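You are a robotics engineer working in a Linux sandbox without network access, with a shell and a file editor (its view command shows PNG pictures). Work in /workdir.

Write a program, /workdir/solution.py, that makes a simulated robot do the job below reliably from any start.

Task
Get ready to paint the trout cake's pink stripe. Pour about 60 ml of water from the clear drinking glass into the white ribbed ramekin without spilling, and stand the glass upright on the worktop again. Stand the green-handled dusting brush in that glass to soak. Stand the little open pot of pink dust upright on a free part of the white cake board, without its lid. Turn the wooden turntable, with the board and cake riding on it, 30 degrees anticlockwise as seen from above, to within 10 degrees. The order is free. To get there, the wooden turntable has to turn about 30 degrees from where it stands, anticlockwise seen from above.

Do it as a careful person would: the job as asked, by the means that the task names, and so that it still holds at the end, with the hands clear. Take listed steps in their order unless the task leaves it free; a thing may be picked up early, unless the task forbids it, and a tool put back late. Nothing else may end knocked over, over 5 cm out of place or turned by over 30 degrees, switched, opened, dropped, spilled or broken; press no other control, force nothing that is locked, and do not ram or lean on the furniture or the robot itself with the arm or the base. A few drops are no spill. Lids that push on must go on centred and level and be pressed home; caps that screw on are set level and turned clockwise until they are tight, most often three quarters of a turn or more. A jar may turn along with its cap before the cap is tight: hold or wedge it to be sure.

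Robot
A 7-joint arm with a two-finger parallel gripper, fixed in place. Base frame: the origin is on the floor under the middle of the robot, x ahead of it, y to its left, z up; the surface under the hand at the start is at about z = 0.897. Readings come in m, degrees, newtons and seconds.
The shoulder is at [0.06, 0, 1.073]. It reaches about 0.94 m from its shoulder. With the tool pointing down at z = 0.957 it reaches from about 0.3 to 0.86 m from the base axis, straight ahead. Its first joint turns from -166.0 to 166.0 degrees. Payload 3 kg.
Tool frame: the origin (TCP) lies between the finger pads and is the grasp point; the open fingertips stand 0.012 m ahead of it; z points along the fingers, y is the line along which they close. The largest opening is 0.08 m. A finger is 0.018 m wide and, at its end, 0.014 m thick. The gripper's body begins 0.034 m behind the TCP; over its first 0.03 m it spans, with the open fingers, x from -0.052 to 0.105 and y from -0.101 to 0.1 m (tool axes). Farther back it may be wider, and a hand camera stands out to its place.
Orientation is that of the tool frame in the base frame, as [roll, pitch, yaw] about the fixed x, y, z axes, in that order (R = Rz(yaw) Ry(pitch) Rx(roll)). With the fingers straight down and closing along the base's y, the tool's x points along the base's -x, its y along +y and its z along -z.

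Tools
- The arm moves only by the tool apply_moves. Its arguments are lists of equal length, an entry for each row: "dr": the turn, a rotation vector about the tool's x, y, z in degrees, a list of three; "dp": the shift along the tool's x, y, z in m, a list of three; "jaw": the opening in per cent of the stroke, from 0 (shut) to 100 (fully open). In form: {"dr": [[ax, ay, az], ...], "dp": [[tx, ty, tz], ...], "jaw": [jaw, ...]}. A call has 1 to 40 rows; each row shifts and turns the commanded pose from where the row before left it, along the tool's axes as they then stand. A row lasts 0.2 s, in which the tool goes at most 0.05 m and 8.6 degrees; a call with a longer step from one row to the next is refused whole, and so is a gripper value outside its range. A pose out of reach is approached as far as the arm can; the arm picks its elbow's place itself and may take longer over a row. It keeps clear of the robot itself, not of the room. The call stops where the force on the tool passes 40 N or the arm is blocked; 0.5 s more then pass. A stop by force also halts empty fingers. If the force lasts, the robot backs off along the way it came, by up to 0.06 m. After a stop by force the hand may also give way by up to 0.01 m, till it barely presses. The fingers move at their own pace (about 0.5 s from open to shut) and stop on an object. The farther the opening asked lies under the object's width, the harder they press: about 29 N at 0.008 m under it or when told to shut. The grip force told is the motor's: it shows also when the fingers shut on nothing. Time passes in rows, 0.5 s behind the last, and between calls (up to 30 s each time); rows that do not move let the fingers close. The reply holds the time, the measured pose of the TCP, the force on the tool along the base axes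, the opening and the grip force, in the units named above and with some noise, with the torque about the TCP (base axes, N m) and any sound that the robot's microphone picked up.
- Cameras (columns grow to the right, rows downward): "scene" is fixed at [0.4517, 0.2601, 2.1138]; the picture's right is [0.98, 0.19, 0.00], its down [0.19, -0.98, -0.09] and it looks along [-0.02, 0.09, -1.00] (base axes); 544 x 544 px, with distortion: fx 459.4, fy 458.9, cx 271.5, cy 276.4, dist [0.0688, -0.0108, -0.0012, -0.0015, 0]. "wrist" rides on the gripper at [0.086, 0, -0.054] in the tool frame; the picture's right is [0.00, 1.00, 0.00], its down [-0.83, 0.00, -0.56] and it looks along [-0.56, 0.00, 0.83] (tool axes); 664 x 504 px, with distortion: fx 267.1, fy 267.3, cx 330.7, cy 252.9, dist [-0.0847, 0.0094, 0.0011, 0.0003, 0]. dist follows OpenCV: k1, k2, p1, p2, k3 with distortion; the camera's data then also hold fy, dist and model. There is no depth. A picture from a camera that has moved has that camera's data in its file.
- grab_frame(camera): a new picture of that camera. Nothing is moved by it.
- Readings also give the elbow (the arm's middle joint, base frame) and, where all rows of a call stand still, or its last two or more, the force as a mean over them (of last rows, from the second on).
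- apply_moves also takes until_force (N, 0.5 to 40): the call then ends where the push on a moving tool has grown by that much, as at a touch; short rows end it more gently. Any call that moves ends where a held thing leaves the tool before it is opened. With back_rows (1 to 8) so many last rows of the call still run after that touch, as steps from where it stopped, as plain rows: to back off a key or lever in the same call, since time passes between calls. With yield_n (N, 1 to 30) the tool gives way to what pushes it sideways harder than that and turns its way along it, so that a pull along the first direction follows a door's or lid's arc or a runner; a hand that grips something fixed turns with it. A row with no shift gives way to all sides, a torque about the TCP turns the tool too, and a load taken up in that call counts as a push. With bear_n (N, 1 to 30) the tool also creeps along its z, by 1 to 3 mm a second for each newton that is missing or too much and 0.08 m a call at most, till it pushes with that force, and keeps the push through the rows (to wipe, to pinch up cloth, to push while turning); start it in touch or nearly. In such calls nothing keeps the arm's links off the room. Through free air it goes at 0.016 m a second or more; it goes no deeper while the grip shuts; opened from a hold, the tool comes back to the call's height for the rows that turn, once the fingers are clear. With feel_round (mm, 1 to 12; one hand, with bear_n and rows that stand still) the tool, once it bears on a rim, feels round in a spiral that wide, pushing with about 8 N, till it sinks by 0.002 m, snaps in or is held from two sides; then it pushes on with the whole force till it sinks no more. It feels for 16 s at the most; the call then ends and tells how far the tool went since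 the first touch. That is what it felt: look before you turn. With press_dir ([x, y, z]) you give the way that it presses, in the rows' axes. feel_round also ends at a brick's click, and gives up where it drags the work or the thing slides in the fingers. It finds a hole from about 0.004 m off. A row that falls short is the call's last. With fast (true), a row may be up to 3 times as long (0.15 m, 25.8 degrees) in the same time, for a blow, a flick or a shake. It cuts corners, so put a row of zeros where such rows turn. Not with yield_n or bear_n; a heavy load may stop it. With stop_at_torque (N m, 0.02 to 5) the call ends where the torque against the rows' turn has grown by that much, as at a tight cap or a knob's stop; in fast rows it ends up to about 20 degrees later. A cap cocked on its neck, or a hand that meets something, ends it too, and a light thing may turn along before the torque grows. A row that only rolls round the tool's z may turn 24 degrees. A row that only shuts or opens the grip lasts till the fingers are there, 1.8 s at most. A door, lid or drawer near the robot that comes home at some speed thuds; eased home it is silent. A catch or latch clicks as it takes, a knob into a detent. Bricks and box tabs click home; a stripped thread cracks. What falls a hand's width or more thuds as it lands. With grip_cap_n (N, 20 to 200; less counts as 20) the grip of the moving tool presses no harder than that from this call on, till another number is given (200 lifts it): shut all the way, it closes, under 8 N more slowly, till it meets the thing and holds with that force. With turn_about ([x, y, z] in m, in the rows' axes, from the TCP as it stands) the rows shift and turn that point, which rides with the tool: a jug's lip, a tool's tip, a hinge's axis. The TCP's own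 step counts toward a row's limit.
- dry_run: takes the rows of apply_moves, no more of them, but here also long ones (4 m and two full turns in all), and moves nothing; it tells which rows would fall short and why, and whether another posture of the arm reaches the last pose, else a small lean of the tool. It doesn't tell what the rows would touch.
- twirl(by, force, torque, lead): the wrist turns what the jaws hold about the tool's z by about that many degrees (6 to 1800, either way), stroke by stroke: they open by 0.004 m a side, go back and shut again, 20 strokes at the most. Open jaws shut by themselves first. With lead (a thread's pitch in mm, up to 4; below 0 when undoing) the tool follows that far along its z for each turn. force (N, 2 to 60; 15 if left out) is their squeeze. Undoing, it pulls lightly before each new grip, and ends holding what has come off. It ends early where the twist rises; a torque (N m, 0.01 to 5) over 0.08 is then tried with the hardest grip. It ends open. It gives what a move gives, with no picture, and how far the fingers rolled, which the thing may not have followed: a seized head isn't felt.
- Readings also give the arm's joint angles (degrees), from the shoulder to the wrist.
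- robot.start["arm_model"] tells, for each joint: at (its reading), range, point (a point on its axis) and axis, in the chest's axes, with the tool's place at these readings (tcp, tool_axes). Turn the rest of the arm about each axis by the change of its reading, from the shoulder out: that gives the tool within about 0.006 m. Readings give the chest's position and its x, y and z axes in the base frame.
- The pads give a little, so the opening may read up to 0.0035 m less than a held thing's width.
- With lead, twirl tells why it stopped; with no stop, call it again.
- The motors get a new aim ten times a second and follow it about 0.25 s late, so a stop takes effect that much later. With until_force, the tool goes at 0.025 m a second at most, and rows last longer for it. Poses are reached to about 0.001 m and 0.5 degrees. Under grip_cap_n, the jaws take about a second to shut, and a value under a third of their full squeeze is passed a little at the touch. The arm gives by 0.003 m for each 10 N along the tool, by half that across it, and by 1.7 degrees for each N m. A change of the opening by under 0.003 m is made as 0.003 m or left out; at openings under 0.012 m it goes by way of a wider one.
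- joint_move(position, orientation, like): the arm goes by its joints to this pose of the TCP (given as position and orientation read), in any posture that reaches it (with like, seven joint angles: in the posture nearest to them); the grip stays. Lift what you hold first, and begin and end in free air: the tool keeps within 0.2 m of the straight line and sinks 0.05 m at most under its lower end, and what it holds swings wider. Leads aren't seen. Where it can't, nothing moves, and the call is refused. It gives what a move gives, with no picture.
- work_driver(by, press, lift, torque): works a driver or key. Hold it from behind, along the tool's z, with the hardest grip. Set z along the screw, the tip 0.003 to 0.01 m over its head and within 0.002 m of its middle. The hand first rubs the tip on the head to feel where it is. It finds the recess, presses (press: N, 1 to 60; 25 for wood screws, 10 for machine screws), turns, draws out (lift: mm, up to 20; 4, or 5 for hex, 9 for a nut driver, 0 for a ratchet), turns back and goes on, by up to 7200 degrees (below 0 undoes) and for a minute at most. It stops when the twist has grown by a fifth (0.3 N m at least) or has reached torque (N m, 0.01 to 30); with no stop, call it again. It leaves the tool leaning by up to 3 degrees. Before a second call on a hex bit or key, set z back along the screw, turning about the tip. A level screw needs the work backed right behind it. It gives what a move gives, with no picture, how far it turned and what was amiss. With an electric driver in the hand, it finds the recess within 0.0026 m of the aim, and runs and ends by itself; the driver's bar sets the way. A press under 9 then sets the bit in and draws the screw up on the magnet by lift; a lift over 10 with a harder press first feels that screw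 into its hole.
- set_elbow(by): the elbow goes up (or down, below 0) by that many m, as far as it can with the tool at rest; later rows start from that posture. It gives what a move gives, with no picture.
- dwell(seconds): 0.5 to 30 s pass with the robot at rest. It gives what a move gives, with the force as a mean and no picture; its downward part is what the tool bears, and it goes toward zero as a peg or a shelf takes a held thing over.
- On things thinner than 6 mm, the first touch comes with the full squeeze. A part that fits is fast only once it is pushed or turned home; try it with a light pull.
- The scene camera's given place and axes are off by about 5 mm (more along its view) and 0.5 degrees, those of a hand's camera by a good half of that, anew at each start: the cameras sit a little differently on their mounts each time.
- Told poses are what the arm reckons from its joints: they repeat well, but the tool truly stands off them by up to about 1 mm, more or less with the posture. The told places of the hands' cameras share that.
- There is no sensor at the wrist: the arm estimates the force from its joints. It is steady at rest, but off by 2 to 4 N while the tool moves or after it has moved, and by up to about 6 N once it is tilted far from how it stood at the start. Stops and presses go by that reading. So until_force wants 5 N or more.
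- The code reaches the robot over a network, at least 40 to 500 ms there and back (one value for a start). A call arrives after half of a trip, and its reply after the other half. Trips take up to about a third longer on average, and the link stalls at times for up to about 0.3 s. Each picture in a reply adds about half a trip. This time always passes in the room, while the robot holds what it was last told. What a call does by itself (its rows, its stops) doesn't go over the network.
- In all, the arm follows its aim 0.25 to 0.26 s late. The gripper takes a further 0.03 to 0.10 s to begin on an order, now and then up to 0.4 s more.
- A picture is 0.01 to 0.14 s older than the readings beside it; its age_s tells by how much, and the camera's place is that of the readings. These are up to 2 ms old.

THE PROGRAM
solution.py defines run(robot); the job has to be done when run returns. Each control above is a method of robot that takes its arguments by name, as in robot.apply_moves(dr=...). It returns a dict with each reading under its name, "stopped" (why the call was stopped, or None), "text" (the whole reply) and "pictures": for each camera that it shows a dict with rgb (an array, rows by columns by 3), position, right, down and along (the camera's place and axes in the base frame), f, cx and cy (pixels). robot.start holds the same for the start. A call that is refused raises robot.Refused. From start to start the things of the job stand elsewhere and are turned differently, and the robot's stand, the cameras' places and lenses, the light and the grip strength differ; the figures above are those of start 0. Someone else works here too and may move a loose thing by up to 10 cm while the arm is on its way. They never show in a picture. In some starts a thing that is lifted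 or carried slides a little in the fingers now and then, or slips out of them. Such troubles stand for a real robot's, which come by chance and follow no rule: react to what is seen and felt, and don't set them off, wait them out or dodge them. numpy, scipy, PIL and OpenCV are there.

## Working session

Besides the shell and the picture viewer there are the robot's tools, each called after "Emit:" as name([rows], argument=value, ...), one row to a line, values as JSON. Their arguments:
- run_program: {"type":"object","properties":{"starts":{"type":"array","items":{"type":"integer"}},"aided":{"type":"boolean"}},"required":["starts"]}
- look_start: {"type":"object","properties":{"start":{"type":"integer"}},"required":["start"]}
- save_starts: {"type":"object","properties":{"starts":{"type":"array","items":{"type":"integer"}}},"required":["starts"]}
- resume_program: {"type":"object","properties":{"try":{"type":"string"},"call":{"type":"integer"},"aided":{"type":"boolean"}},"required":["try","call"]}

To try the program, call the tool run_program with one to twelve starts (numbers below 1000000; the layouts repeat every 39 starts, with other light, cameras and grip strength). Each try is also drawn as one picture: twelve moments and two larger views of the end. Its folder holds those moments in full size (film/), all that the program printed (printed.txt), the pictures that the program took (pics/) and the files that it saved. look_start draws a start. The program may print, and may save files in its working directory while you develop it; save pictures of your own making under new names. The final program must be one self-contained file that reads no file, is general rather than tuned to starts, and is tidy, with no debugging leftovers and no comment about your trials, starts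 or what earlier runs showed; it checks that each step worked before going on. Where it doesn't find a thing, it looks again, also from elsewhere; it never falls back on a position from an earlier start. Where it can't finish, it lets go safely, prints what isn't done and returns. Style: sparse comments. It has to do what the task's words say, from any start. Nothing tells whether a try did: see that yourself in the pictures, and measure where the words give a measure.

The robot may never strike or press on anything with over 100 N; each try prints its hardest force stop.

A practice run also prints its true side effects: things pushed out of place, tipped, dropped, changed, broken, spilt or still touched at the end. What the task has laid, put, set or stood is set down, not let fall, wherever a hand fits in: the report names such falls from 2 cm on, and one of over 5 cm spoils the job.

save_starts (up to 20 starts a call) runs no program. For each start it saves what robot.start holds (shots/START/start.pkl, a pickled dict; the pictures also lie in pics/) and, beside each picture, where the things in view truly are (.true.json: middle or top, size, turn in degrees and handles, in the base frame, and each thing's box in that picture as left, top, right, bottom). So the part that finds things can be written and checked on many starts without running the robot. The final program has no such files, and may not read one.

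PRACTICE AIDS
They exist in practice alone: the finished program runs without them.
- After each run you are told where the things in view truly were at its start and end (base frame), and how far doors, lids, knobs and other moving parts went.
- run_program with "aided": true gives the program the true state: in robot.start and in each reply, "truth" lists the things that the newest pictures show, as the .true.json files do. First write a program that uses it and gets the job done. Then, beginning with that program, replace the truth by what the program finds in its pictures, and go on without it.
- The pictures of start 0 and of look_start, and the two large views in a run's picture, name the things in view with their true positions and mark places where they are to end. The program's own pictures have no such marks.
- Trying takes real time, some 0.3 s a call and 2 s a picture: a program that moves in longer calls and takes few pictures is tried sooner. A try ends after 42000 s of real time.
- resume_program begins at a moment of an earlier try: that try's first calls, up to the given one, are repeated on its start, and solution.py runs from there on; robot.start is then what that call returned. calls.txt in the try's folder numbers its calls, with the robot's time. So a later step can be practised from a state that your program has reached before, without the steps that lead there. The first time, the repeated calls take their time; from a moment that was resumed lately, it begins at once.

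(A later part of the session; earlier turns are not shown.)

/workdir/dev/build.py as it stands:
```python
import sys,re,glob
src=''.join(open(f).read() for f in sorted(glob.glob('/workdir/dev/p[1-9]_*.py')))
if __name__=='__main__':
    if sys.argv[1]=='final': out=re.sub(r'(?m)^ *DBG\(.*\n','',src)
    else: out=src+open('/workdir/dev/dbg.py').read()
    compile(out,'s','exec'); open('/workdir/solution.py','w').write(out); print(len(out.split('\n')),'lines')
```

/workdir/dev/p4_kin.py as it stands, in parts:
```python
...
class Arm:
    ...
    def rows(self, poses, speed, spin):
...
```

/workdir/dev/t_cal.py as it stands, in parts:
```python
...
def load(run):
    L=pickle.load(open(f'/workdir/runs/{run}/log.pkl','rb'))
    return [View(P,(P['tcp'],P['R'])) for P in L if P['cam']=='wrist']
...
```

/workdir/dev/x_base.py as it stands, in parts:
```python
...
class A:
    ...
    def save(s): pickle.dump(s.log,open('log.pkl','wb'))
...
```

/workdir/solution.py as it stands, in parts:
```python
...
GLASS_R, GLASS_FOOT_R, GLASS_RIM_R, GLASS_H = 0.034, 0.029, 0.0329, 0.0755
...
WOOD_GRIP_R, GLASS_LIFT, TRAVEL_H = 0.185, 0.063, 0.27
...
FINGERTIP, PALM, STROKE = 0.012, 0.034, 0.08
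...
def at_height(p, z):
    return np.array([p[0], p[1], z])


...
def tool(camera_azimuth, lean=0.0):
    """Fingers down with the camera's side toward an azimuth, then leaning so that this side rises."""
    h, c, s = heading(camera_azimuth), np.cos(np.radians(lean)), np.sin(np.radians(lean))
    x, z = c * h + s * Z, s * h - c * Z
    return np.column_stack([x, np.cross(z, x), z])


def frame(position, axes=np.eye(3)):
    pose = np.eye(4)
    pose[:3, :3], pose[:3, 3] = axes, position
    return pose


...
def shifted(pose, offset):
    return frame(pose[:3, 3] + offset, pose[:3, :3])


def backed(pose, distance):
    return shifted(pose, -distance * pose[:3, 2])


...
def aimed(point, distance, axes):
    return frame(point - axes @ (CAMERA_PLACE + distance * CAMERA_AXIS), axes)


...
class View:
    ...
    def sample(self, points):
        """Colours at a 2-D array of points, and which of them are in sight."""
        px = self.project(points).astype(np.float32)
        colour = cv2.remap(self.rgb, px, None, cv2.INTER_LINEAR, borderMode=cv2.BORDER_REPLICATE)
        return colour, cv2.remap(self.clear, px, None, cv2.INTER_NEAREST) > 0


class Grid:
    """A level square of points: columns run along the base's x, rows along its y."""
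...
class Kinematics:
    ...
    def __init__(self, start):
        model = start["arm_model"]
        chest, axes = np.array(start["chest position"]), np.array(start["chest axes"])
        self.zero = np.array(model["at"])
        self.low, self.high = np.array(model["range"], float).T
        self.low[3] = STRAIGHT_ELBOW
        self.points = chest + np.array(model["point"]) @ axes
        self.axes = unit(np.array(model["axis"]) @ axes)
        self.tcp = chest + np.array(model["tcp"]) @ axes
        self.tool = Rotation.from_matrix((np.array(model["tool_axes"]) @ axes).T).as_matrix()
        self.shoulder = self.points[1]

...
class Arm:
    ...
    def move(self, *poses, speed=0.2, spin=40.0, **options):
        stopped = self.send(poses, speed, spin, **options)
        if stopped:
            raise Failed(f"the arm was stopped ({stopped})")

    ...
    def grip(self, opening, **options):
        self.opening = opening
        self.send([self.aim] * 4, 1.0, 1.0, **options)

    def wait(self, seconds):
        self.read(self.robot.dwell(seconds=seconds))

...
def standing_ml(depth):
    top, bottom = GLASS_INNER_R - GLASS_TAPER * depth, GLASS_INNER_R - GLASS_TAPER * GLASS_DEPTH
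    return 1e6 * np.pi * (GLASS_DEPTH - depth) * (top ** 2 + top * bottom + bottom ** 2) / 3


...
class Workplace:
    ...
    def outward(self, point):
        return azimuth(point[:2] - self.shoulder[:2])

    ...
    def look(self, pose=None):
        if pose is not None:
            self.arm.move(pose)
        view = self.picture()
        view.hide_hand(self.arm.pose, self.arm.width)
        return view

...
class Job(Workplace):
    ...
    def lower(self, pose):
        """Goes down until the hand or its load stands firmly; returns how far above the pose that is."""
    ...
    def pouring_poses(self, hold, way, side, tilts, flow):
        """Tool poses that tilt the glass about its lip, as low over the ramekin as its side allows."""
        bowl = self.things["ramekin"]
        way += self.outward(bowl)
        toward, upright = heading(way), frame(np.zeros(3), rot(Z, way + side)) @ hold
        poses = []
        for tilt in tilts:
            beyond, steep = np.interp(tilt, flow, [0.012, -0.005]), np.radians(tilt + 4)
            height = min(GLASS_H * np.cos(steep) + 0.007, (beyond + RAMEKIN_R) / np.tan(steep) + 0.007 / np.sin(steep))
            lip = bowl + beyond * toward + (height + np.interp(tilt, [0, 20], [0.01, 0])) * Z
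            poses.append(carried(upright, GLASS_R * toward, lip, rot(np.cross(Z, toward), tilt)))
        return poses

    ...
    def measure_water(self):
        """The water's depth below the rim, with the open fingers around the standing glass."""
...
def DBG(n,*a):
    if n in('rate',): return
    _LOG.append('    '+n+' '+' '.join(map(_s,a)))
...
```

```bash
cd /workdir && for r in runs/00[5-9]_* runs/01[01]_*; do echo == $r; tail -n 4 $r/printed.txt | cut -c1-200; done; tail -n 45 dev/e7.py | cut -c1-220; grep -n "slide" -A8 runs/020_start35024/log.txt | cut -c1-160; sed -n 55,70p runs/020_start35024/calls.txt | cut -c1-150
```

```text
== runs/005_start0
chest axes: [[1.0, 0.0, 0.0], [0.0, 1.0, 0.0], [0.0, 0.0, 1.0]]
stopped in row 7: the force on the tool changed by as much as was asked; the commanded pose now lies on the row's line, as far along as the tool got
err mm [-0.9 -0.1 -0.2] deg 0.14 [  28.6  -32.2  -16.8  165.1  -27.9   12.3 -160.1] [-1.3, 0.0, -1.7] 0.08
err mm [ 0.2 -0.2 -0.2] deg 0.21 [  38.1   15.2  -30.5  123.5   24.    14.3 -197.6] [-2.7, -1.1, 0.1] 0.08
== runs/006_start0
err mm [ 0.6 -0.3  0.2] deg 0.13 [   5.2  -12.9    4.5  168.5  -27.   -11.7 -159.3] [-2.5, 0.0, -0.4] 0.0661
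STOP stopped in row 10: the force on the tool changed by as much as was asked; the commanded pose now lies on the row's line, as far along as the tool got
err mm [-0.5 -0.7  0.3] deg 0.42 [  24.7  -25.   -14.9  167.2  -29.4    2.7 -159.1] [-1.4, 0.6, -0.5] 0.08
err mm [-0.9 -0.2 -0.1] deg 0.46 [  44.6  -12.3  -27.1  140.5   -6.9   50.4 -175. ] [-1.8, -1.5, 0.5] 0.08
== runs/007_start0
err mm [ 0.4  0.8 -0.1] deg 0.26 [   4.3  -12.7    5.5  168.5  -27.1  -12.1 -159. ] [-0.5, 0.9, -1.3] 0.0661
STOP stopped in row 11: the force on the tool changed by as much as was asked; the commanded pose now lies on the row's line, as far along as the tool got
err mm [-0.5  0.9 -0.7] deg 0.09 [  24.3  -24.8  -14.5  167.   -30.9    2.6 -157.7] [-1.0, 0.6, -1.4] 0.08
err mm [ 0.4  0.5 -0.2] deg 0.38 [  45.3  -12.   -27.6  139.9   -7.4   51.  -174.1] [-1.0, -2.0, -0.1] 0.08
== runs/008_start0
err mm [0.2 0.7 0.4] deg 0.17 [   5.4  -12.9    4.6  168.5  -26.6  -11.7 -159.4] [-1.5, -0.6, -0.7] 0.0661
STOP stopped in row 10: the force on the tool changed by as much as was asked; the commanded pose now lies on the row's line, as far along as the tool got
err mm [-0.1 -0.1 -0.1] deg 0.00 [  24.3  -24.8  -14.3  167.1  -29.4    2.7 -159. ] [-1.0, -0.1, -0.9] 0.08
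err mm [-0.3  0.1  0. ] deg 0.18 [  44.1  -12.   -26.4  140.    -7.    51.1 -174.6] [-2.1, -0.9, -0.2] 0.08
== runs/009_start0
err mm [-0.2  0.9  1.1] deg 0.37 [  -9.6   10.3   20.4  122.8  -11.6   24.7 -133.3] [-1.2, 0.4, -2.9] 0.0665
err mm [0.4 1.5 1.5] deg 0.10 [  -9.3   10.3   20.3  122.5  -11.5   25.1 -133.1] [-1.6, 0.9, -1.0] 0.0663
err mm [-0.1 -0.1  0.7] deg 0.13 [ 6.300e+00 -8.800e+00  1.000e-01  1.443e+02 -3.000e-01  9.400e+00
 -1.797e+02] [-1.9, 0.3, -2.0] 0.0663
== runs/010_start0
err mm [0.2 0.5 0.6] deg 0.26 [  10.7   -8.8   -4.5  144.3   -2.3    9.3 -178.2] [-1.2, -0.3, -2.7] 0.0665
err mm [0.5 0.8 1. ] deg 0.25 [  -6.    10.2   16.9  122.7  -10.    24.6 -134.4] [-1.2, -0.4, -2.6] 0.0665
err mm [0.9 1.1 1. ] deg 0.07 [  -9.5   10.5   20.4  122.4  -11.5   25.1 -133.1] [-1.7, -1.1, -2.7] 0.0663
err mm [0.7 0.7 0.7] deg 0.39 [   5.3   -8.8    1.   144.2   -1.2    9.5 -178.6] [-1.1, 0.1, -3.3] 0.0663
== runs/011_start0
err mm [ 0.1  0.6 -0.1] deg 0.25 [  10.4   -8.8   -4.3  144.2   -3.     9.7 -177.4] [-1.6, -0.2, -1.7] 0.0665
err mm [0.6 1.4 1.4] deg 0.19 [ -10.3   11.4   19.2  121.1   -9.6   25.2 -137.1] [-0.8, -0.1, -3.0] 0.066
err mm [-0.3  0.3  0.9] deg 0.33 [ -10.3   11.2   19.1  121.4   -9.5   24.8 -137.1] [-2.1, -1.4, -1.4] 0.0658
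err mm [-0.4  1.3  1. ] deg 0.43 [   5.5   -8.9    0.9  144.4   -1.9    9.5 -178.1] [-0.9, 0.7, -2.9] 0.0658
def run(robot):
    a=A(robot)
    T=truth(robot.start)
    zt=T['water glass']['foot_top_z'][0]
    azof=lambda g:np.degrees(np.arctan2(g[1],g[0]-0.06))
    def aim(t,d,R): return t-R@np.array([-0.56,0,0.83])*d-R@np.array([0.086,0,-0.054]),R
    def pic(n): a.grip(a.jaw); return a.pic(name=n)
    g=np.array(T['water glass']['centre']); g[2]=zt
    b=np.array(T['dusting brush']['centre']); by=T['dusting brush']['yaw']+90
    p=np.array(T['pink dust pot']['centre'])
    o=np.array(T['wooden turntable']['pivot'])
    w=o-heading(azof(o))*0.1
    a.jm(*aim(w,0.42,tool(azof(w)+180,15))); pic('board')
    a.jm(*aim(g,0.38,tool(azof(g)+180,10))); pic('cal')
    a.jm(*aim(g,0.38,tool(azof(g)+270,10))); pic('cal')
    a.jm(*aim(g,0.38,tool(azof(g),34)),[azof(g),0,0,130,0,20,-180]); pic('cal')
    a.go(*aim(p,0.25,tool(azof(p),45))); pic('pot')
    a.go(*aim(p,0.17,tool(azof(p),34))); pic('pot')
    a.go(p+Z*0.003); pic('pot')
    r=a.grip(0,3,grip_cap_n=20); print(r['grip_width'],r['gripper_force'])
    a.go(p+Z*0.08); print(truth(pic('potheld')).get('pink dust pot'))
    a.go(p+Z*0.0035,v=0.01); a.grip(60,3,grip_cap_n=200); a.go(p+Z*0.2-heading(azof(p))*0.1)
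    R=tool(by,12)
    G=b-heading(by)*0.025; G[2]=zt+0.0145
    a.jm(G+Z*0.22,R); pic('brush')
    a.grip(40); a.go(G+Z*0.08); pic('brush')
    a.go(G+Z*0.01); r=a.go(G-Z*0.004,v=0.001,until_force=5); print(r['position'],zt)
    a.go(a.p+Z*0.0012); pic('brush'); G=a.p.copy()
    r=a.grip(0,3); print(r['grip_width'],r['gripper_force'])
    a.go(G+Z*0.17,v=0.015); print(truth(pic('held')).get('dusting brush'))
    tip=b+heading(by)*0.1025+Z*0.003
    tt=R.T@(tip-G)
    R2=tool(azof(g)+180,12-62); h=heading(azof(g))
    P=lambda s,z:g+h*s+Z*z-R2@tt
    a.go(P(0,0.11),R2,v=0.015,w=4); print(truth(pic('held')).get('dusting brush'))
    a.go(P(0,0.08),v=0.01); a.go(P(-0.015,0.015),v=0.005); r=pic('in'); print(truth(r).get('dusting brush'))
    a.grip(35,5); a.go(a.p-R2[:,2]*0.06+Z*0.02,v=0.01); pic('out'); a.go(a.p+Z*0.15); pic('out')
    a.go(*aim(g+Z*0.07,0.33,tool(azof(g)+180,0))); print(truth(pic('out')).get('dusting brush')); a.pic('scene')
    a.save()
    print('.'*1500)
92:    slide [ 0.0003 -0.0003 -0.002 ] [-0.8093 -0.0996] 1.4092
93-54 apply t108 14 [0.8525, -0.2289, 1.0307] q[ -31   42   22   75  -37   38 -116] w0.0666 F[ 1  1 -4]  
94-56 pic wrist
95-    ramekin [ 0.8533 -0.255   0.9544] 0.5862
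96-57 apply t116 22 [0.8533, -0.2275, 1.03] q[ -31   42   22   75  -39   38 -115] w0.0666 F[ 0  1 -3]  
97-59 apply t122 14 [0.8558, -0.1584, 1.0334] q[-15  38  10  79 -59  43 -98] w0.0666 F[ 0  0 -3]  
98-60 apply t128 24 [0.4923, -0.2472, 0.9948] q[-16   4   0 129 -48  69 -50] w0.0666 F[ 1  0 -1]  
99-61 apply t130 4 [0.4924, -0.2466, 0.9755] q[-16   6   0 129 -48  67 -48] w0.0666 F[1 1 0]  
100-62 apply t132 19 [0.4922, -0.2471, 0.9712] q[-16   6   0 129 -49  67 -48] w0.0666 F[0 1 1] STOP stopped in row 8: the force on the tool changed by as much a
55 109.4 s dwell
56 109.7 s grab_frame
57 115.9 s apply_moves
58 118.7 s dwell
59 122.3 s apply_moves
60 128.0 s apply_moves
61 129.6 s apply_moves
62 132.0 s apply_moves
63 133.8 s apply_moves
64 135.6 s dwell
65 136.9 s dwell
66 137.1 s grab_frame
67 138.5 s apply_moves
68 141.3 s apply_moves
69 142.8 s apply_moves
70 145.5 s joint_move
```

```bash
cd /workdir && grep -n "rank pour_route\|rank glass_route\|  water\|calib\|take glass\|ramekin \[" runs/020_start35024/log.txt | cut -c1-200; sed -n 76,92p runs/020_start35024/log.txt | cut -c1-150; python3 - <<'EOF'
import pickle
for p in pickle.load(open('/workdir/runs/020_start35024/views.pkl','rb')):
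    if 40<p['n']<70: print(p)
EOF
```

```text
2:    ramekin [ 0.8558 -0.2504  0.946 ] 1.0000
15:    calib 2836 2466 0.0980 [ 0.6167 -0.6013  3.5899] [ 0.189  -0.0572 -0.0845] 0.9084
16:    ramekin [ 0.8524 -0.2537  0.9544] 0.9791
69:    rank pour_route 53 1200 2.4104 (((<lean45> -75 40 (40 66)) [   0   38  -11   81  -43   36 -104]))
70:    rank glass_route 138 234 2.8395 (((-90 <lean45> -90 40 (40 66)) [-14  -3   9 111 -40  93 -61]))
81:    water 110.5481 [-0.0001  0.0002 -0.0017]
84:    take glass 0.0666
87:    rank pour_route 21 240 2.6424 (((<lean45> -75 40 (40.7199 61.2250) <lean45>) [-16   0   1 128 -46  73 -53]))
90:    ramekin [ 0.8528 -0.2552  0.9544] 0.8490
95:    ramekin [ 0.8533 -0.255   0.9544] 0.5862
106:    water 52.3880 [-0.0002  0.0001 -0.0017]
41 apply t81 1 [0.5216, -0.185, 1.031] q[-12   4   5 123 -42  78 -49] w0.0798 F[ 0  0 -2]  
42 apply t86 17 [0.4921, -0.238, 0.9712] q[-16   6   1 130 -48  67 -47] w0.0798 F[0 0 0]  
44 pic wrist
    rim [ 0.49   -0.2406  0.9822] 0.9073
    depth 0.0230 0.6264
    water 110.5481 [-0.0001  0.0002 -0.0017]
45 apply t88 1 [0.4922, -0.2379, 0.9712] q[-16   6   1 130 -48  67 -47] w0.0798 F[1 0 0]  
46 apply t91 4 [0.492, -0.2375, 0.9714] q[-16   6   1 130 -48  67 -47] w0.0666 F[ 0  0 -1]  
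    take glass 0.0666
47 apply t92 3 [0.4925, -0.2376, 0.9826] q[-16   5   1 130 -48  68 -48] w0.0666 F[ 0 -1 -4]  
48 apply t94 5 [0.4926, -0.2377, 1.0335] q[-16   0   1 128 -46  73 -53] w0.0666 F[ 0  0 -2]  
    rank pour_route 21 240 2.6424 (((<lean45> -75 40 (40.7199 61.2250) <lean45>) [-16   0   1 128 -46  73 -53]))
49 apply t100 21 [0.8556, -0.1591, 1.0334] q[-16  38  11  79 -59  43 -98] w0.0666 F[-1  0 -4]  
51 pic wrist
    ramekin [ 0.8528 -0.2552  0.9544] 0.8490
53 pic wrist
    slide [ 0.0003 -0.0003 -0.002 ] [-0.8093 -0.0996] 1.4092
{'n': 44, 'cam': 'wrist', 'position': [0.4921, -0.2379, 0.9712], 'orientation': [-179.8, -44.9, -119.5], 'width': 0.0798, 'q': [-16.3, 6.1, 1.1, 129.8, -48.2, 67.2, -46.9], 'truth': None}
{'n': 51, 'cam': 'wrist', 'position': [0.8556, -0.1591, 1.0335], 'orientation': [-179.7, -44.9, -53.0], 'width': 0.0666, 'q': [-15.8, 38.2, 11.2, 79.3, -59.3, 43.0, -97.7], 'truth': None}
{'n': 53, 'cam': 'wrist', 'position': [0.8556, -0.1591, 1.0335], 'orientation': [-179.7, -44.9, -53.0], 'width': 0.0666, 'q': [-15.8, 38.2, 11.2, 79.3, -59.3, 43.0, -97.7], 'truth': None}
{'n': 56, 'cam': 'wrist', 'position': [0.8525, -0.2288, 1.0306], 'orientation': [-165.1, -28.3, -61.9], 'width': 0.0666, 'q': [-31.3, 42.1, 22.5, 75.3, -37.4, 38.5, -115.8], 'truth': None}
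{'n': 66, 'cam': 'wrist', 'position': [0.4923, -0.2471, 0.9712], 'orientation': [-179.9, -45.0, -119.3], 'width': 0.0796, 'q': [-16.0, 6.5, -0.2, 129.4, -48.6, 66.6, -47.6], 'truth': None}
```

```bash
cd /workdir/dev && cat > x_pour.py <<'EOF'
import sys,re,pickle,build
st=pickle.load(open('/workdir/shots/2/start.pkl','rb'))
M={k:st[k] for k in ('arm_model','chest position','chest axes')}
src=re.sub(r'(?m)^ *DBG\(.*\n','',build.src)
src=src.replace('np.interp(tilt, flow, [0.012, -0.005])','np.interp(tilt, flow, P["beyond"])').replace('tilt + 4)','tilt + P.get("lead",4))').replace('lip = bowl + beyond * toward','lip = bowl + P.get("lat",0)*np.cross(Z,toward) + beyond * toward')
src+='''
P=dict(%s)
M=%r
def run(robot):
    class R:
        start={**M,**robot.start}
        def __getattr__(s,n): return getattr(robot,n)
    j=Job(R()); arm=j.arm; arm.opening=0; j.z=0.9084
    j.mount=np.r_[np.array([0.6167,-0.6013,3.5899])/1000,np.radians([0.189,-0.0572,-0.0845])]
    bowl=j.things["ramekin"]=np.array([0.8528,-0.2552,0.9544])
    axes=tool(0,45); hold=frame([-0.003,0,-min((PALM-0.003-(GLASS_R-0.003)*axes[0,2])/-axes[2,2],0.02)],axes)
    way,side,flow=-75,40,(40.72,61.2+P.get("more",0)); ready=arm.aim
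    home=frame([0.4923,-0.2471,0.9712],Rotation.from_euler("xyz",[-179.9,-45,-119.3],degrees=True).as_matrix())
    if P.get("rates"):
        begin=20.7; t=begin; down=[]
        while t<flow[1]:
            t=min(t+0.2*np.interp(t,*P["rates"]),flow[1]); down.append(t)
        up=flow[1]-np.array([0]*P.get("stay",4)+[4,11,19,27,34,39,42])
        arm.move(*j.pouring_poses(hold,way,side,[0,10,begin],flow),speed=0.06,spin=15); arm.wait(1)
        arm.move(*j.pouring_poses(hold,way,side,[*down,*up],flow),speed=0.245,spin=42.5); arm.wait(2)
        arm.move(*j.pouring_poses(hold,way,side,[10,0],flow),ready,speed=0.06,spin=15)
    arm.move(shifted(home,GLASS_LIFT*Z),shifted(home,0.025*Z),speed=0.09,spin=25); j.lower(home); arm.grip(STROKE); arm.wait(1)
    j.things["glass"]=(home@np.linalg.inv(hold))[:3,3]
    print("poured",110.5-standing_ml(j.measure_water()))
    arm.move(shifted(backed(home,0.05),0.02*Z),shifted(backed(home,0.05),0.15*Z))
    out=[]
    for sh,lean in ((0,0),(0,-15)):
        v=j.look(aimed(at_height(bowl,j.z)+[-0.02,0,0],0.25,tool(j.outward(bowl)+180,lean)) if lean else aimed(at_height(bowl,j.z)+[-0.04,0,0],0.24,tool(j.outward(bowl)-60,34)))
        out.append(v.sample(Grid(at_height(bowl,j.z),0.13,0.0007).points)[0])
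        break
    np.save("top.npy",np.array(out))
''' % (sys.argv[1],M)
open('/workdir/solution.py','w').write(src)
EOF
python3 x_pour.py 'beyond=[0.012,-0.005]'
```

```text
(no output)
```

Emit:
resume_program(try="020_start35024", call=53)

```text
start 35024: the program ran to its end; ended at 125 s after 11 calls; force stops 0; side effects: none; picture: runs/022_start35024/film.png
truly, at the start (base frame, m): water glass middle [0.49, -0.242, 0.946], turned 96.0 degrees; ramekin middle [0.852, -0.256, 0.931], turned 19.0 degrees; dusting brush middle [0.474, -0.111, 0.915], turned 9.0 degrees; pink dust pot middle [0.707, -0.597, 0.923], turned -73.0 degrees; cake board middle [0.696, 0.18, 0.95], turned 121.0 degrees; wooden turntable middle [0.647, 0.196, 0.935], turned to -0.0 degrees (shut 0.0, open 360.0); trout cake middle [0.685, 0.177, 0.996], turned 121.0 degrees; green pot lid middle [0.612, 0.052, 0.959], turned 117.0 degrees; green dust pot middle [0.665, 0.025, 0.971], turned 37.0 degrees; blue pot lid middle [0.732, -0.007, 0.959], turned 116.0 degrees; blue dust pot middle [0.711, -0.057, 0.971], turned 63.0 degrees
truly, at the end (base frame, m): water glass middle [0.489, -0.252, 0.946], turned 96.0 degrees; ramekin middle [0.852, -0.256, 0.931], turned 19.0 degrees; dusting brush middle [0.474, -0.111, 0.915], turned 9.0 degrees; pink dust pot middle [0.707, -0.597, 0.923], turned -73.0 degrees; cake board middle [0.698, 0.206, 0.95], turned 150.0 degrees; wooden turntable middle [0.647, 0.196, 0.935], turned to 29.2 degrees (shut 0.0, open 360.0); flat brush middle [0.588, -0.337, 0.912], turned -78.0 degrees; mixing dish middle [0.673, -0.465, 0.916], turned 96.0 degrees; pink pot lid middle [0.575, -0.389, 0.911], turned 96.0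 degrees; work sheet middle [0.62, -0.485, 0.909], its own corners [[0.797, -0.658, 0.909], [0.729, -0.263, 0.909], [0.443, -0.312, 0.908], [0.511, -0.707, 0.909]], 100% lying open; trout print middle [0.956, -0.527, 0.909], its own corners [[1.117, -0.598, 0.909], [1.066, -0.389, 0.908], [0.795, -0.455, 0.909], [0.846, -0.665, 0.909]], 100% lying open
truly, parts that move: wooden turntable turns from 0 (shut) to 360 (open) degrees: -0 at the start, -0 to 29.3 on the way, 29.2 at the end
poured -0.0480971573792317
```

```bash
cd /workdir/dev && python3 x_pour.py 'beyond=[0.012,-0.005],rates=([0,90],[18,18])'
```

```text
(no output)
```

Emit:
resume_program(try="020_start35024", call=53)

```text
start 35024: the program ran to its end; ended at 142 s after 16 calls; force stops 0; side effects: none; picture: runs/023_start35024/film.png
truly, at the start (base frame, m): water glass middle [0.49, -0.242, 0.946], turned 96.0 degrees; ramekin middle [0.852, -0.256, 0.931], turned 19.0 degrees; dusting brush middle [0.474, -0.111, 0.915], turned 9.0 degrees; pink dust pot middle [0.707, -0.597, 0.923], turned -73.0 degrees; cake board middle [0.696, 0.18, 0.95], turned 121.0 degrees; wooden turntable middle [0.647, 0.196, 0.935], turned to -0.0 degrees (shut 0.0, open 360.0); trout cake middle [0.685, 0.177, 0.996], turned 121.0 degrees; green pot lid middle [0.612, 0.052, 0.959], turned 117.0 degrees; green dust pot middle [0.665, 0.025, 0.971], turned 37.0 degrees; blue pot lid middle [0.732, -0.007, 0.959], turned 116.0 degrees; blue dust pot middle [0.711, -0.057, 0.971], turned 63.0 degrees
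truly, at the end (base frame, m): water glass middle [0.489, -0.253, 0.946], turned 96.0 degrees; ramekin middle [0.852, -0.256, 0.931], turned 19.0 degrees; dusting brush middle [0.474, -0.111, 0.915], turned 9.0 degrees; pink dust pot middle [0.707, -0.597, 0.923], turned -73.0 degrees; cake board middle [0.698, 0.206, 0.95], turned 150.0 degrees; wooden turntable middle [0.647, 0.196, 0.935], turned to 29.2 degrees (shut 0.0, open 360.0); flat brush middle [0.588, -0.337, 0.912], turned -78.0 degrees; mixing dish middle [0.673, -0.465, 0.916], turned 96.0 degrees; pink pot lid middle [0.575, -0.389, 0.911], turned 96.0 degrees; work sheet middle [0.62, -0.485, 0.909], its own corners [[0.797, -0.658, 0.909], [0.729, -0.263, 0.909], [0.443, -0.312, 0.908], [0.511, -0.707, 0.909]], 100% lying open; trout print middle [0.956, -0.527, 0.909], its own corners [[1.117, -0.598, 0.909], [1.066, -0.389, 0.908], [0.795, -0.455, 0.909], [0.846, -0.665, 0.909]], 100% lying open
truly, parts that move: wooden turntable turns from 0 (shut) to 360 (open) degrees: -0 at the start, -0 to 29.2 on the way, 29.2 at the end
poured 57.58576942828942
```

```bash
cd /workdir/dev && python3 x_pour.py 'beyond=[-0.008,-0.018],rates=([0,90],[18,18])'
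```

```text
(no output)
```

Emit:
resume_program(try="020_start35024", call=53)

```text
start 35024: the program ran to its end; ended at 142 s after 16 calls; force stops 0; side effects: none; picture: runs/024_start35024/film.png
truly, at the start (base frame, m): water glass middle [0.49, -0.242, 0.946], turned 96.0 degrees; ramekin middle [0.852, -0.256, 0.931], turned 19.0 degrees; dusting brush middle [0.474, -0.111, 0.915], turned 9.0 degrees; pink dust pot middle [0.707, -0.597, 0.923], turned -73.0 degrees; cake board middle [0.696, 0.18, 0.95], turned 121.0 degrees; wooden turntable middle [0.647, 0.196, 0.935], turned to -0.0 degrees (shut 0.0, open 360.0); trout cake middle [0.685, 0.177, 0.996], turned 121.0 degrees; green pot lid middle [0.612, 0.052, 0.959], turned 117.0 degrees; green dust pot middle [0.665, 0.025, 0.971], turned 37.0 degrees; blue pot lid middle [0.732, -0.007, 0.959], turned 116.0 degrees; blue dust pot middle [0.711, -0.057, 0.971], turned 63.0 degrees
truly, at the end (base frame, m): water glass middle [0.489, -0.253, 0.946], turned 96.0 degrees; ramekin middle [0.852, -0.256, 0.931], turned 19.0 degrees; dusting brush middle [0.474, -0.111, 0.915], turned 9.0 degrees; pink dust pot middle [0.707, -0.597, 0.923], turned -73.0 degrees; cake board middle [0.698, 0.206, 0.95], turned 150.0 degrees; wooden turntable middle [0.647, 0.196, 0.935], turned to 29.2 degrees (shut 0.0, open 360.0); flat brush middle [0.588, -0.337, 0.912], turned -78.0 degrees; mixing dish middle [0.673, -0.465, 0.916], turned 96.0 degrees; pink pot lid middle [0.575, -0.389, 0.911], turned 96.0 degrees; work sheet middle [0.62, -0.485, 0.909], its own corners [[0.797, -0.658, 0.909], [0.729, -0.263, 0.909], [0.443, -0.312, 0.908], [0.511, -0.707, 0.909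]], 100% lying open; trout print middle [0.956, -0.527, 0.909], its own corners [[1.117, -0.598, 0.909], [1.066, -0.389, 0.908], [0.795, -0.455, 0.909], [0.846, -0.665, 0.909]], 100% lying open
truly, parts that move: wooden turntable turns from 0 (shut) to 360 (open) degrees: -0 at the start, -0 to 29.2 on the way, 29.2 at the end
poured 59.16280661162765
```

```bash
cd /workdir/dev && python3 x_pour.py 'beyond=[0.012,-0.005],rates=([0,90],[10,10])'
```

```text
(no output)
```

Emit:
resume_program(try="020_start35024", call=53)

```text
start 35024: the program ran to its end; ended at 144 s after 16 calls; force stops 0; side effects: none; picture: runs/025_start35024/film.png
truly, at the start (base frame, m): water glass middle [0.49, -0.242, 0.946], turned 96.0 degrees; ramekin middle [0.852, -0.256, 0.931], turned 19.0 degrees; dusting brush middle [0.474, -0.111, 0.915], turned 9.0 degrees; pink dust pot middle [0.707, -0.597, 0.923], turned -73.0 degrees; cake board middle [0.696, 0.18, 0.95], turned 121.0 degrees; wooden turntable middle [0.647, 0.196, 0.935], turned to -0.0 degrees (shut 0.0, open 360.0); trout cake middle [0.685, 0.177, 0.996], turned 121.0 degrees; green pot lid middle [0.612, 0.052, 0.959], turned 117.0 degrees; green dust pot middle [0.665, 0.025, 0.971], turned 37.0 degrees; blue pot lid middle [0.732, -0.007, 0.959], turned 116.0 degrees; blue dust pot middle [0.711, -0.057, 0.971], turned 63.0 degrees
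truly, at the end (base frame, m): water glass middle [0.489, -0.253, 0.946], turned 96.0 degrees; ramekin middle [0.852, -0.256, 0.931], turned 19.0 degrees; dusting brush middle [0.474, -0.111, 0.915], turned 9.0 degrees; pink dust pot middle [0.707, -0.597, 0.923], turned -73.0 degrees; cake board middle [0.698, 0.206, 0.95], turned 150.0 degrees; wooden turntable middle [0.647, 0.196, 0.935], turned to 29.2 degrees (shut 0.0, open 360.0); flat brush middle [0.588, -0.337, 0.912], turned -78.0 degrees; mixing dish middle [0.673, -0.465, 0.916], turned 96.0 degrees; pink pot lid middle [0.575, -0.389, 0.911], turned 96.0 degrees; work sheet middle [0.62, -0.485, 0.909], its own corners [[0.797, -0.658, 0.909], [0.729, -0.263, 0.909], [0.443, -0.312, 0.908], [0.511, -0.707, 0.909]], 100% lying open; trout print middle [0.956, -0.527, 0.909], its own corners [[1.117, -0.598, 0.909], [1.066, -0.389, 0.908], [0.795, -0.455, 0.909], [0.846, -0.665, 0.909]], 100% lying open
truly, parts that move: wooden turntable turns from 0 (shut) to 360 (open) degrees: -0 at the start, -0 to 29.2 on the way, 29.2 at the end
poured 59.68743928533473
```

```bash
cd /workdir/dev && python3 build.py final && cat > t_top.py <<'EOF'
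import numpy as np,cv2,sys,glob
L=lambda n:np.load(glob.glob('/workdir/runs/%03d_*/top.npy'%n)[0])[0]
ref=L(22); rows=[[],[]]
g=lambda a:cv2.GaussianBlur(np.log(a+8),(0,0),1.2)
for n in map(int,sys.argv[1:]):
    a=L(n); d=g(a)-g(ref); d-=np.median(d,(0,1))
    m=np.abs(d[...,2]-d[...,0])*12+np.abs(d.mean(-1))*4
    im=np.clip(a[::-1,:,::-1]*1.2,0,255).astype(np.uint8).copy(); cv2.putText(im,str(n),(3,14),0,0.5,(0,255,255),1)
    rows[0].append(im); rows[1].append(np.repeat(np.clip(m[::-1]*255,0,255).astype(np.uint8)[...,None],3,2))
cv2.imwrite('/tmp/a.png',np.vstack([np.hstack(r) for r in rows]))
EOF
python3 t_top.py 22 23 24 25
```

```text
1382 lines
```

View /tmp/a.png

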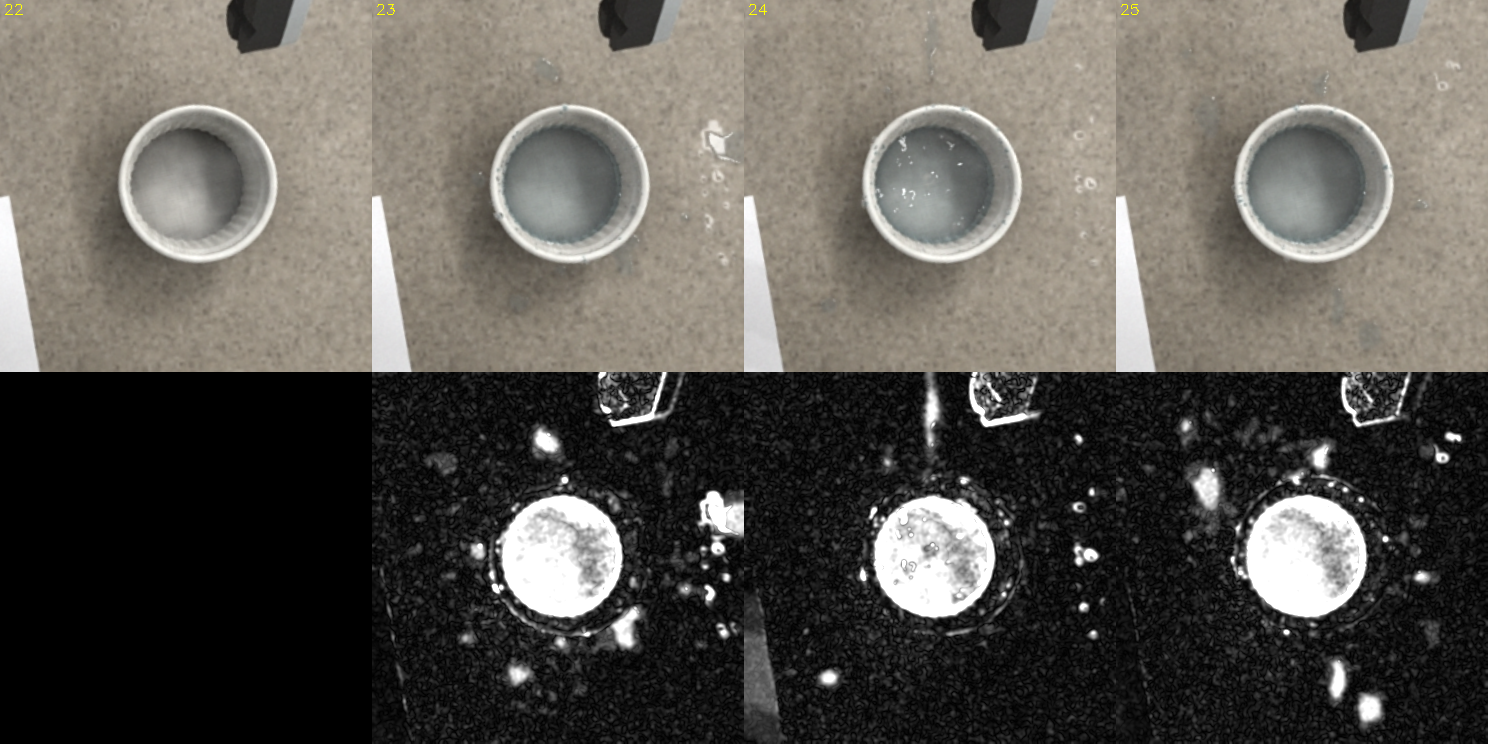

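```bash
cd /workdir/dev && python3 x_pour.py 'beyond=[0.003,-0.012],rates=([0,90],[18,18])'
```

```text
(no output)
```

Emit:
resume_program(try="020_start35024", call=53)

```text
start 35024: the program ran to its end; ended at 142 s after 16 calls; force stops 0; side effects: none; picture: runs/026_start35024/film.png
truly, at the start (base frame, m): water glass middle [0.49, -0.242, 0.946], turned 96.0 degrees; ramekin middle [0.852, -0.256, 0.931], turned 19.0 degrees; dusting brush middle [0.474, -0.111, 0.915], turned 9.0 degrees; pink dust pot middle [0.707, -0.597, 0.923], turned -73.0 degrees; cake board middle [0.696, 0.18, 0.95], turned 121.0 degrees; wooden turntable middle [0.647, 0.196, 0.935], turned to -0.0 degrees (shut 0.0, open 360.0); trout cake middle [0.685, 0.177, 0.996], turned 121.0 degrees; green pot lid middle [0.612, 0.052, 0.959], turned 117.0 degrees; green dust pot middle [0.665, 0.025, 0.971], turned 37.0 degrees; blue pot lid middle [0.732, -0.007, 0.959], turned 116.0 degrees; blue dust pot middle [0.711, -0.057, 0.971], turned 63.0 degrees
truly, at the end (base frame, m): water glass middle [0.489, -0.253, 0.946], turned 96.0 degrees; ramekin middle [0.852, -0.256, 0.931], turned 19.0 degrees; dusting brush middle [0.474, -0.111, 0.915], turned 9.0 degrees; pink dust pot middle [0.707, -0.597, 0.923], turned -73.0 degrees; cake board middle [0.698, 0.206, 0.95], turned 150.0 degrees; wooden turntable middle [0.647, 0.196, 0.935], turned to 29.2 degrees (shut 0.0, open 360.0); flat brush middle [0.588, -0.337, 0.912], turned -78.0 degrees; mixing dish middle [0.673, -0.465, 0.916], turned 96.0 degrees; pink pot lid middle [0.575, -0.389, 0.911], turned 96.0 degrees; work sheet middle [0.62, -0.485, 0.909], its own corners [[0.797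, -0.658, 0.909], [0.729, -0.263, 0.909], [0.443, -0.312, 0.908], [0.511, -0.707, 0.909]], 100% lying open; trout print middle [0.956, -0.527, 0.909], its own corners [[1.117, -0.598, 0.909], [1.066, -0.389, 0.908], [0.795, -0.455, 0.909], [0.846, -0.665, 0.909]], 100% lying open
truly, parts that move: wooden turntable turns from 0 (shut) to 360 (open) degrees: -0 at the start, -0 to 29.2 on the way, 29.2 at the end
poured 58.63765091793525
```

```bash
cd /workdir/dev && python3 x_pour.py 'beyond=[0.003,-0.012],rates=([0,90],[13,13])'
```

```text
(no output)
```

Emit:
resume_program(try="020_start35024", call=53)

```text
start 35024: the program ran to its end; ended at 143 s after 16 calls; force stops 0; side effects: none; picture: runs/027_start35024/film.png
truly, at the start (base frame, m): water glass middle [0.49, -0.242, 0.946], turned 96.0 degrees; ramekin middle [0.852, -0.256, 0.931], turned 19.0 degrees; dusting brush middle [0.474, -0.111, 0.915], turned 9.0 degrees; pink dust pot middle [0.707, -0.597, 0.923], turned -73.0 degrees; cake board middle [0.696, 0.18, 0.95], turned 121.0 degrees; wooden turntable middle [0.647, 0.196, 0.935], turned to -0.0 degrees (shut 0.0, open 360.0); trout cake middle [0.685, 0.177, 0.996], turned 121.0 degrees; green pot lid middle [0.612, 0.052, 0.959], turned 117.0 degrees; green dust pot middle [0.665, 0.025, 0.971], turned 37.0 degrees; blue pot lid middle [0.732, -0.007, 0.959], turned 116.0 degrees; blue dust pot middle [0.711, -0.057, 0.971], turned 63.0 degrees
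truly, at the end (base frame, m): water glass middle [0.489, -0.253, 0.946], turned 96.0 degrees; ramekin middle [0.852, -0.256, 0.931], turned 19.0 degrees; dusting brush middle [0.474, -0.111, 0.915], turned 9.0 degrees; pink dust pot middle [0.707, -0.597, 0.923], turned -73.0 degrees; cake board middle [0.698, 0.206, 0.95], turned 150.0 degrees; wooden turntable middle [0.647, 0.196, 0.935], turned to 29.2 degrees (shut 0.0, open 360.0); flat brush middle [0.588, -0.337, 0.912], turned -78.0 degrees; mixing dish middle [0.673, -0.465, 0.916], turned 96.0 degrees; pink pot lid middle [0.575, -0.389, 0.911], turned 96.0 degrees; work sheet middle [0.62, -0.485, 0.909], its own corners [[0.797, -0.658, 0.909], [0.729, -0.263, 0.909], [0.443, -0.312, 0.908], [0.511, -0.707, 0.909]], 100% lying open; trout print middle [0.956, -0.527, 0.909], its own corners [[1.117, -0.598, 0.909], [1.066, -0.389, 0.908], [0.795, -0.455, 0.909], [0.846, -0.665, 0.909]], 100% lying open
truly, parts that move: wooden turntable turns from 0 (shut) to 360 (open) degrees: -0 at the start, -0 to 29.2 on the way, 29.2 at the end
poured 59.16280661162765
```

```bash
cd /workdir/dev && python3 x_pour.py 'beyond=[-0.008,-0.012],rates=([0,90],[13,13])'
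```

```text
(no output)
```

Emit:
resume_program(try="020_start35024", call=53)

```text
start 35024: the program ran to its end; ended at 143 s after 16 calls; force stops 0; side effects: none; picture: runs/028_start35024/film.png
truly, at the start (base frame, m): water glass middle [0.49, -0.242, 0.946], turned 96.0 degrees; ramekin middle [0.852, -0.256, 0.931], turned 19.0 degrees; dusting brush middle [0.474, -0.111, 0.915], turned 9.0 degrees; pink dust pot middle [0.707, -0.597, 0.923], turned -73.0 degrees; cake board middle [0.696, 0.18, 0.95], turned 121.0 degrees; wooden turntable middle [0.647, 0.196, 0.935], turned to -0.0 degrees (shut 0.0, open 360.0); trout cake middle [0.685, 0.177, 0.996], turned 121.0 degrees; green pot lid middle [0.612, 0.052, 0.959], turned 117.0 degrees; green dust pot middle [0.665, 0.025, 0.971], turned 37.0 degrees; blue pot lid middle [0.732, -0.007, 0.959], turned 116.0 degrees; blue dust pot middle [0.711, -0.057, 0.971], turned 63.0 degrees
truly, at the end (base frame, m): water glass middle [0.489, -0.253, 0.946], turned 96.0 degrees; ramekin middle [0.852, -0.256, 0.931], turned 19.0 degrees; dusting brush middle [0.474, -0.111, 0.915], turned 9.0 degrees; pink dust pot middle [0.707, -0.597, 0.923], turned -73.0 degrees; cake board middle [0.698, 0.206, 0.95], turned 150.0 degrees; wooden turntable middle [0.647, 0.196, 0.935], turned to 29.2 degrees (shut 0.0, open 360.0); flat brush middle [0.588, -0.337, 0.912], turned -78.0 degrees; mixing dish middle [0.673, -0.465, 0.916], turned 96.0 degrees; pink pot lid middle [0.575, -0.389, 0.911], turned 96.0 degrees; work sheet middle [0.62, -0.485, 0.909], its own corners [[0.797, -0.658, 0.909], [0.729, -0.263, 0.909], [0.443, -0.312, 0.908], [0.511, -0.707, 0.909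]], 100% lying open; trout print middle [0.956, -0.527, 0.909], its own corners [[1.117, -0.598, 0.909], [1.066, -0.389, 0.908], [0.795, -0.455, 0.909], [0.846, -0.665, 0.909]], 100% lying open
truly, parts that move: wooden turntable turns from 0 (shut) to 360 (open) degrees: -0 at the start, -0 to 29.2 on the way, 29.2 at the end
poured 59.68743928533473
```

```bash
cd /workdir/dev && python3 x_pour.py 'beyond=[-0.002,-0.005],rates=([0,90],[18,18])'
```

```text
(no output)
```

Emit:
resume_program(try="020_start35024", call=53)

```text
start 35024: the program ran to its end; ended at 142 s after 16 calls; force stops 0; side effects: none; picture: runs/029_start35024/film.png
truly, at the start (base frame, m): water glass middle [0.49, -0.242, 0.946], turned 96.0 degrees; ramekin middle [0.852, -0.256, 0.931], turned 19.0 degrees; dusting brush middle [0.474, -0.111, 0.915], turned 9.0 degrees; pink dust pot middle [0.707, -0.597, 0.923], turned -73.0 degrees; cake board middle [0.696, 0.18, 0.95], turned 121.0 degrees; wooden turntable middle [0.647, 0.196, 0.935], turned to -0.0 degrees (shut 0.0, open 360.0); trout cake middle [0.685, 0.177, 0.996], turned 121.0 degrees; green pot lid middle [0.612, 0.052, 0.959], turned 117.0 degrees; green dust pot middle [0.665, 0.025, 0.971], turned 37.0 degrees; blue pot lid middle [0.732, -0.007, 0.959], turned 116.0 degrees; blue dust pot middle [0.711, -0.057, 0.971], turned 63.0 degrees
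truly, at the end (base frame, m): water glass middle [0.489, -0.253, 0.946], turned 96.0 degrees; ramekin middle [0.852, -0.256, 0.931], turned 19.0 degrees; dusting brush middle [0.474, -0.111, 0.915], turned 9.0 degrees; pink dust pot middle [0.707, -0.597, 0.923], turned -73.0 degrees; cake board middle [0.698, 0.206, 0.95], turned 150.0 degrees; wooden turntable middle [0.647, 0.196, 0.935], turned to 29.2 degrees (shut 0.0, open 360.0); flat brush middle [0.588, -0.337, 0.912], turned -78.0 degrees; mixing dish middle [0.673, -0.465, 0.916], turned 96.0 degrees; pink pot lid middle [0.575, -0.389, 0.911], turned 96.0 degrees; work sheet middle [0.62, -0.485, 0.909], its own corners [[0.797, -0.658, 0.909], [0.729, -0.263, 0.909], [0.443, -0.312, 0.908], [0.511, -0.707, 0.909]], 100% lying open; trout print middle [0.956, -0.527, 0.909], its own corners [[1.117, -0.598, 0.909], [1.066, -0.389, 0.908], [0.795, -0.455, 0.909], [0.846, -0.665, 0.909]], 100% lying open
truly, parts that move: wooden turntable turns from 0 (shut) to 360 (open) degrees: -0 at the start, -0 to 29.2 on the way, 29.2 at the end
poured 57.58576942828942
```

```bash
cd /workdir/dev && python3 build.py final && python3 t_top.py 26 27 28 29
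```

```text
1382 lines
```

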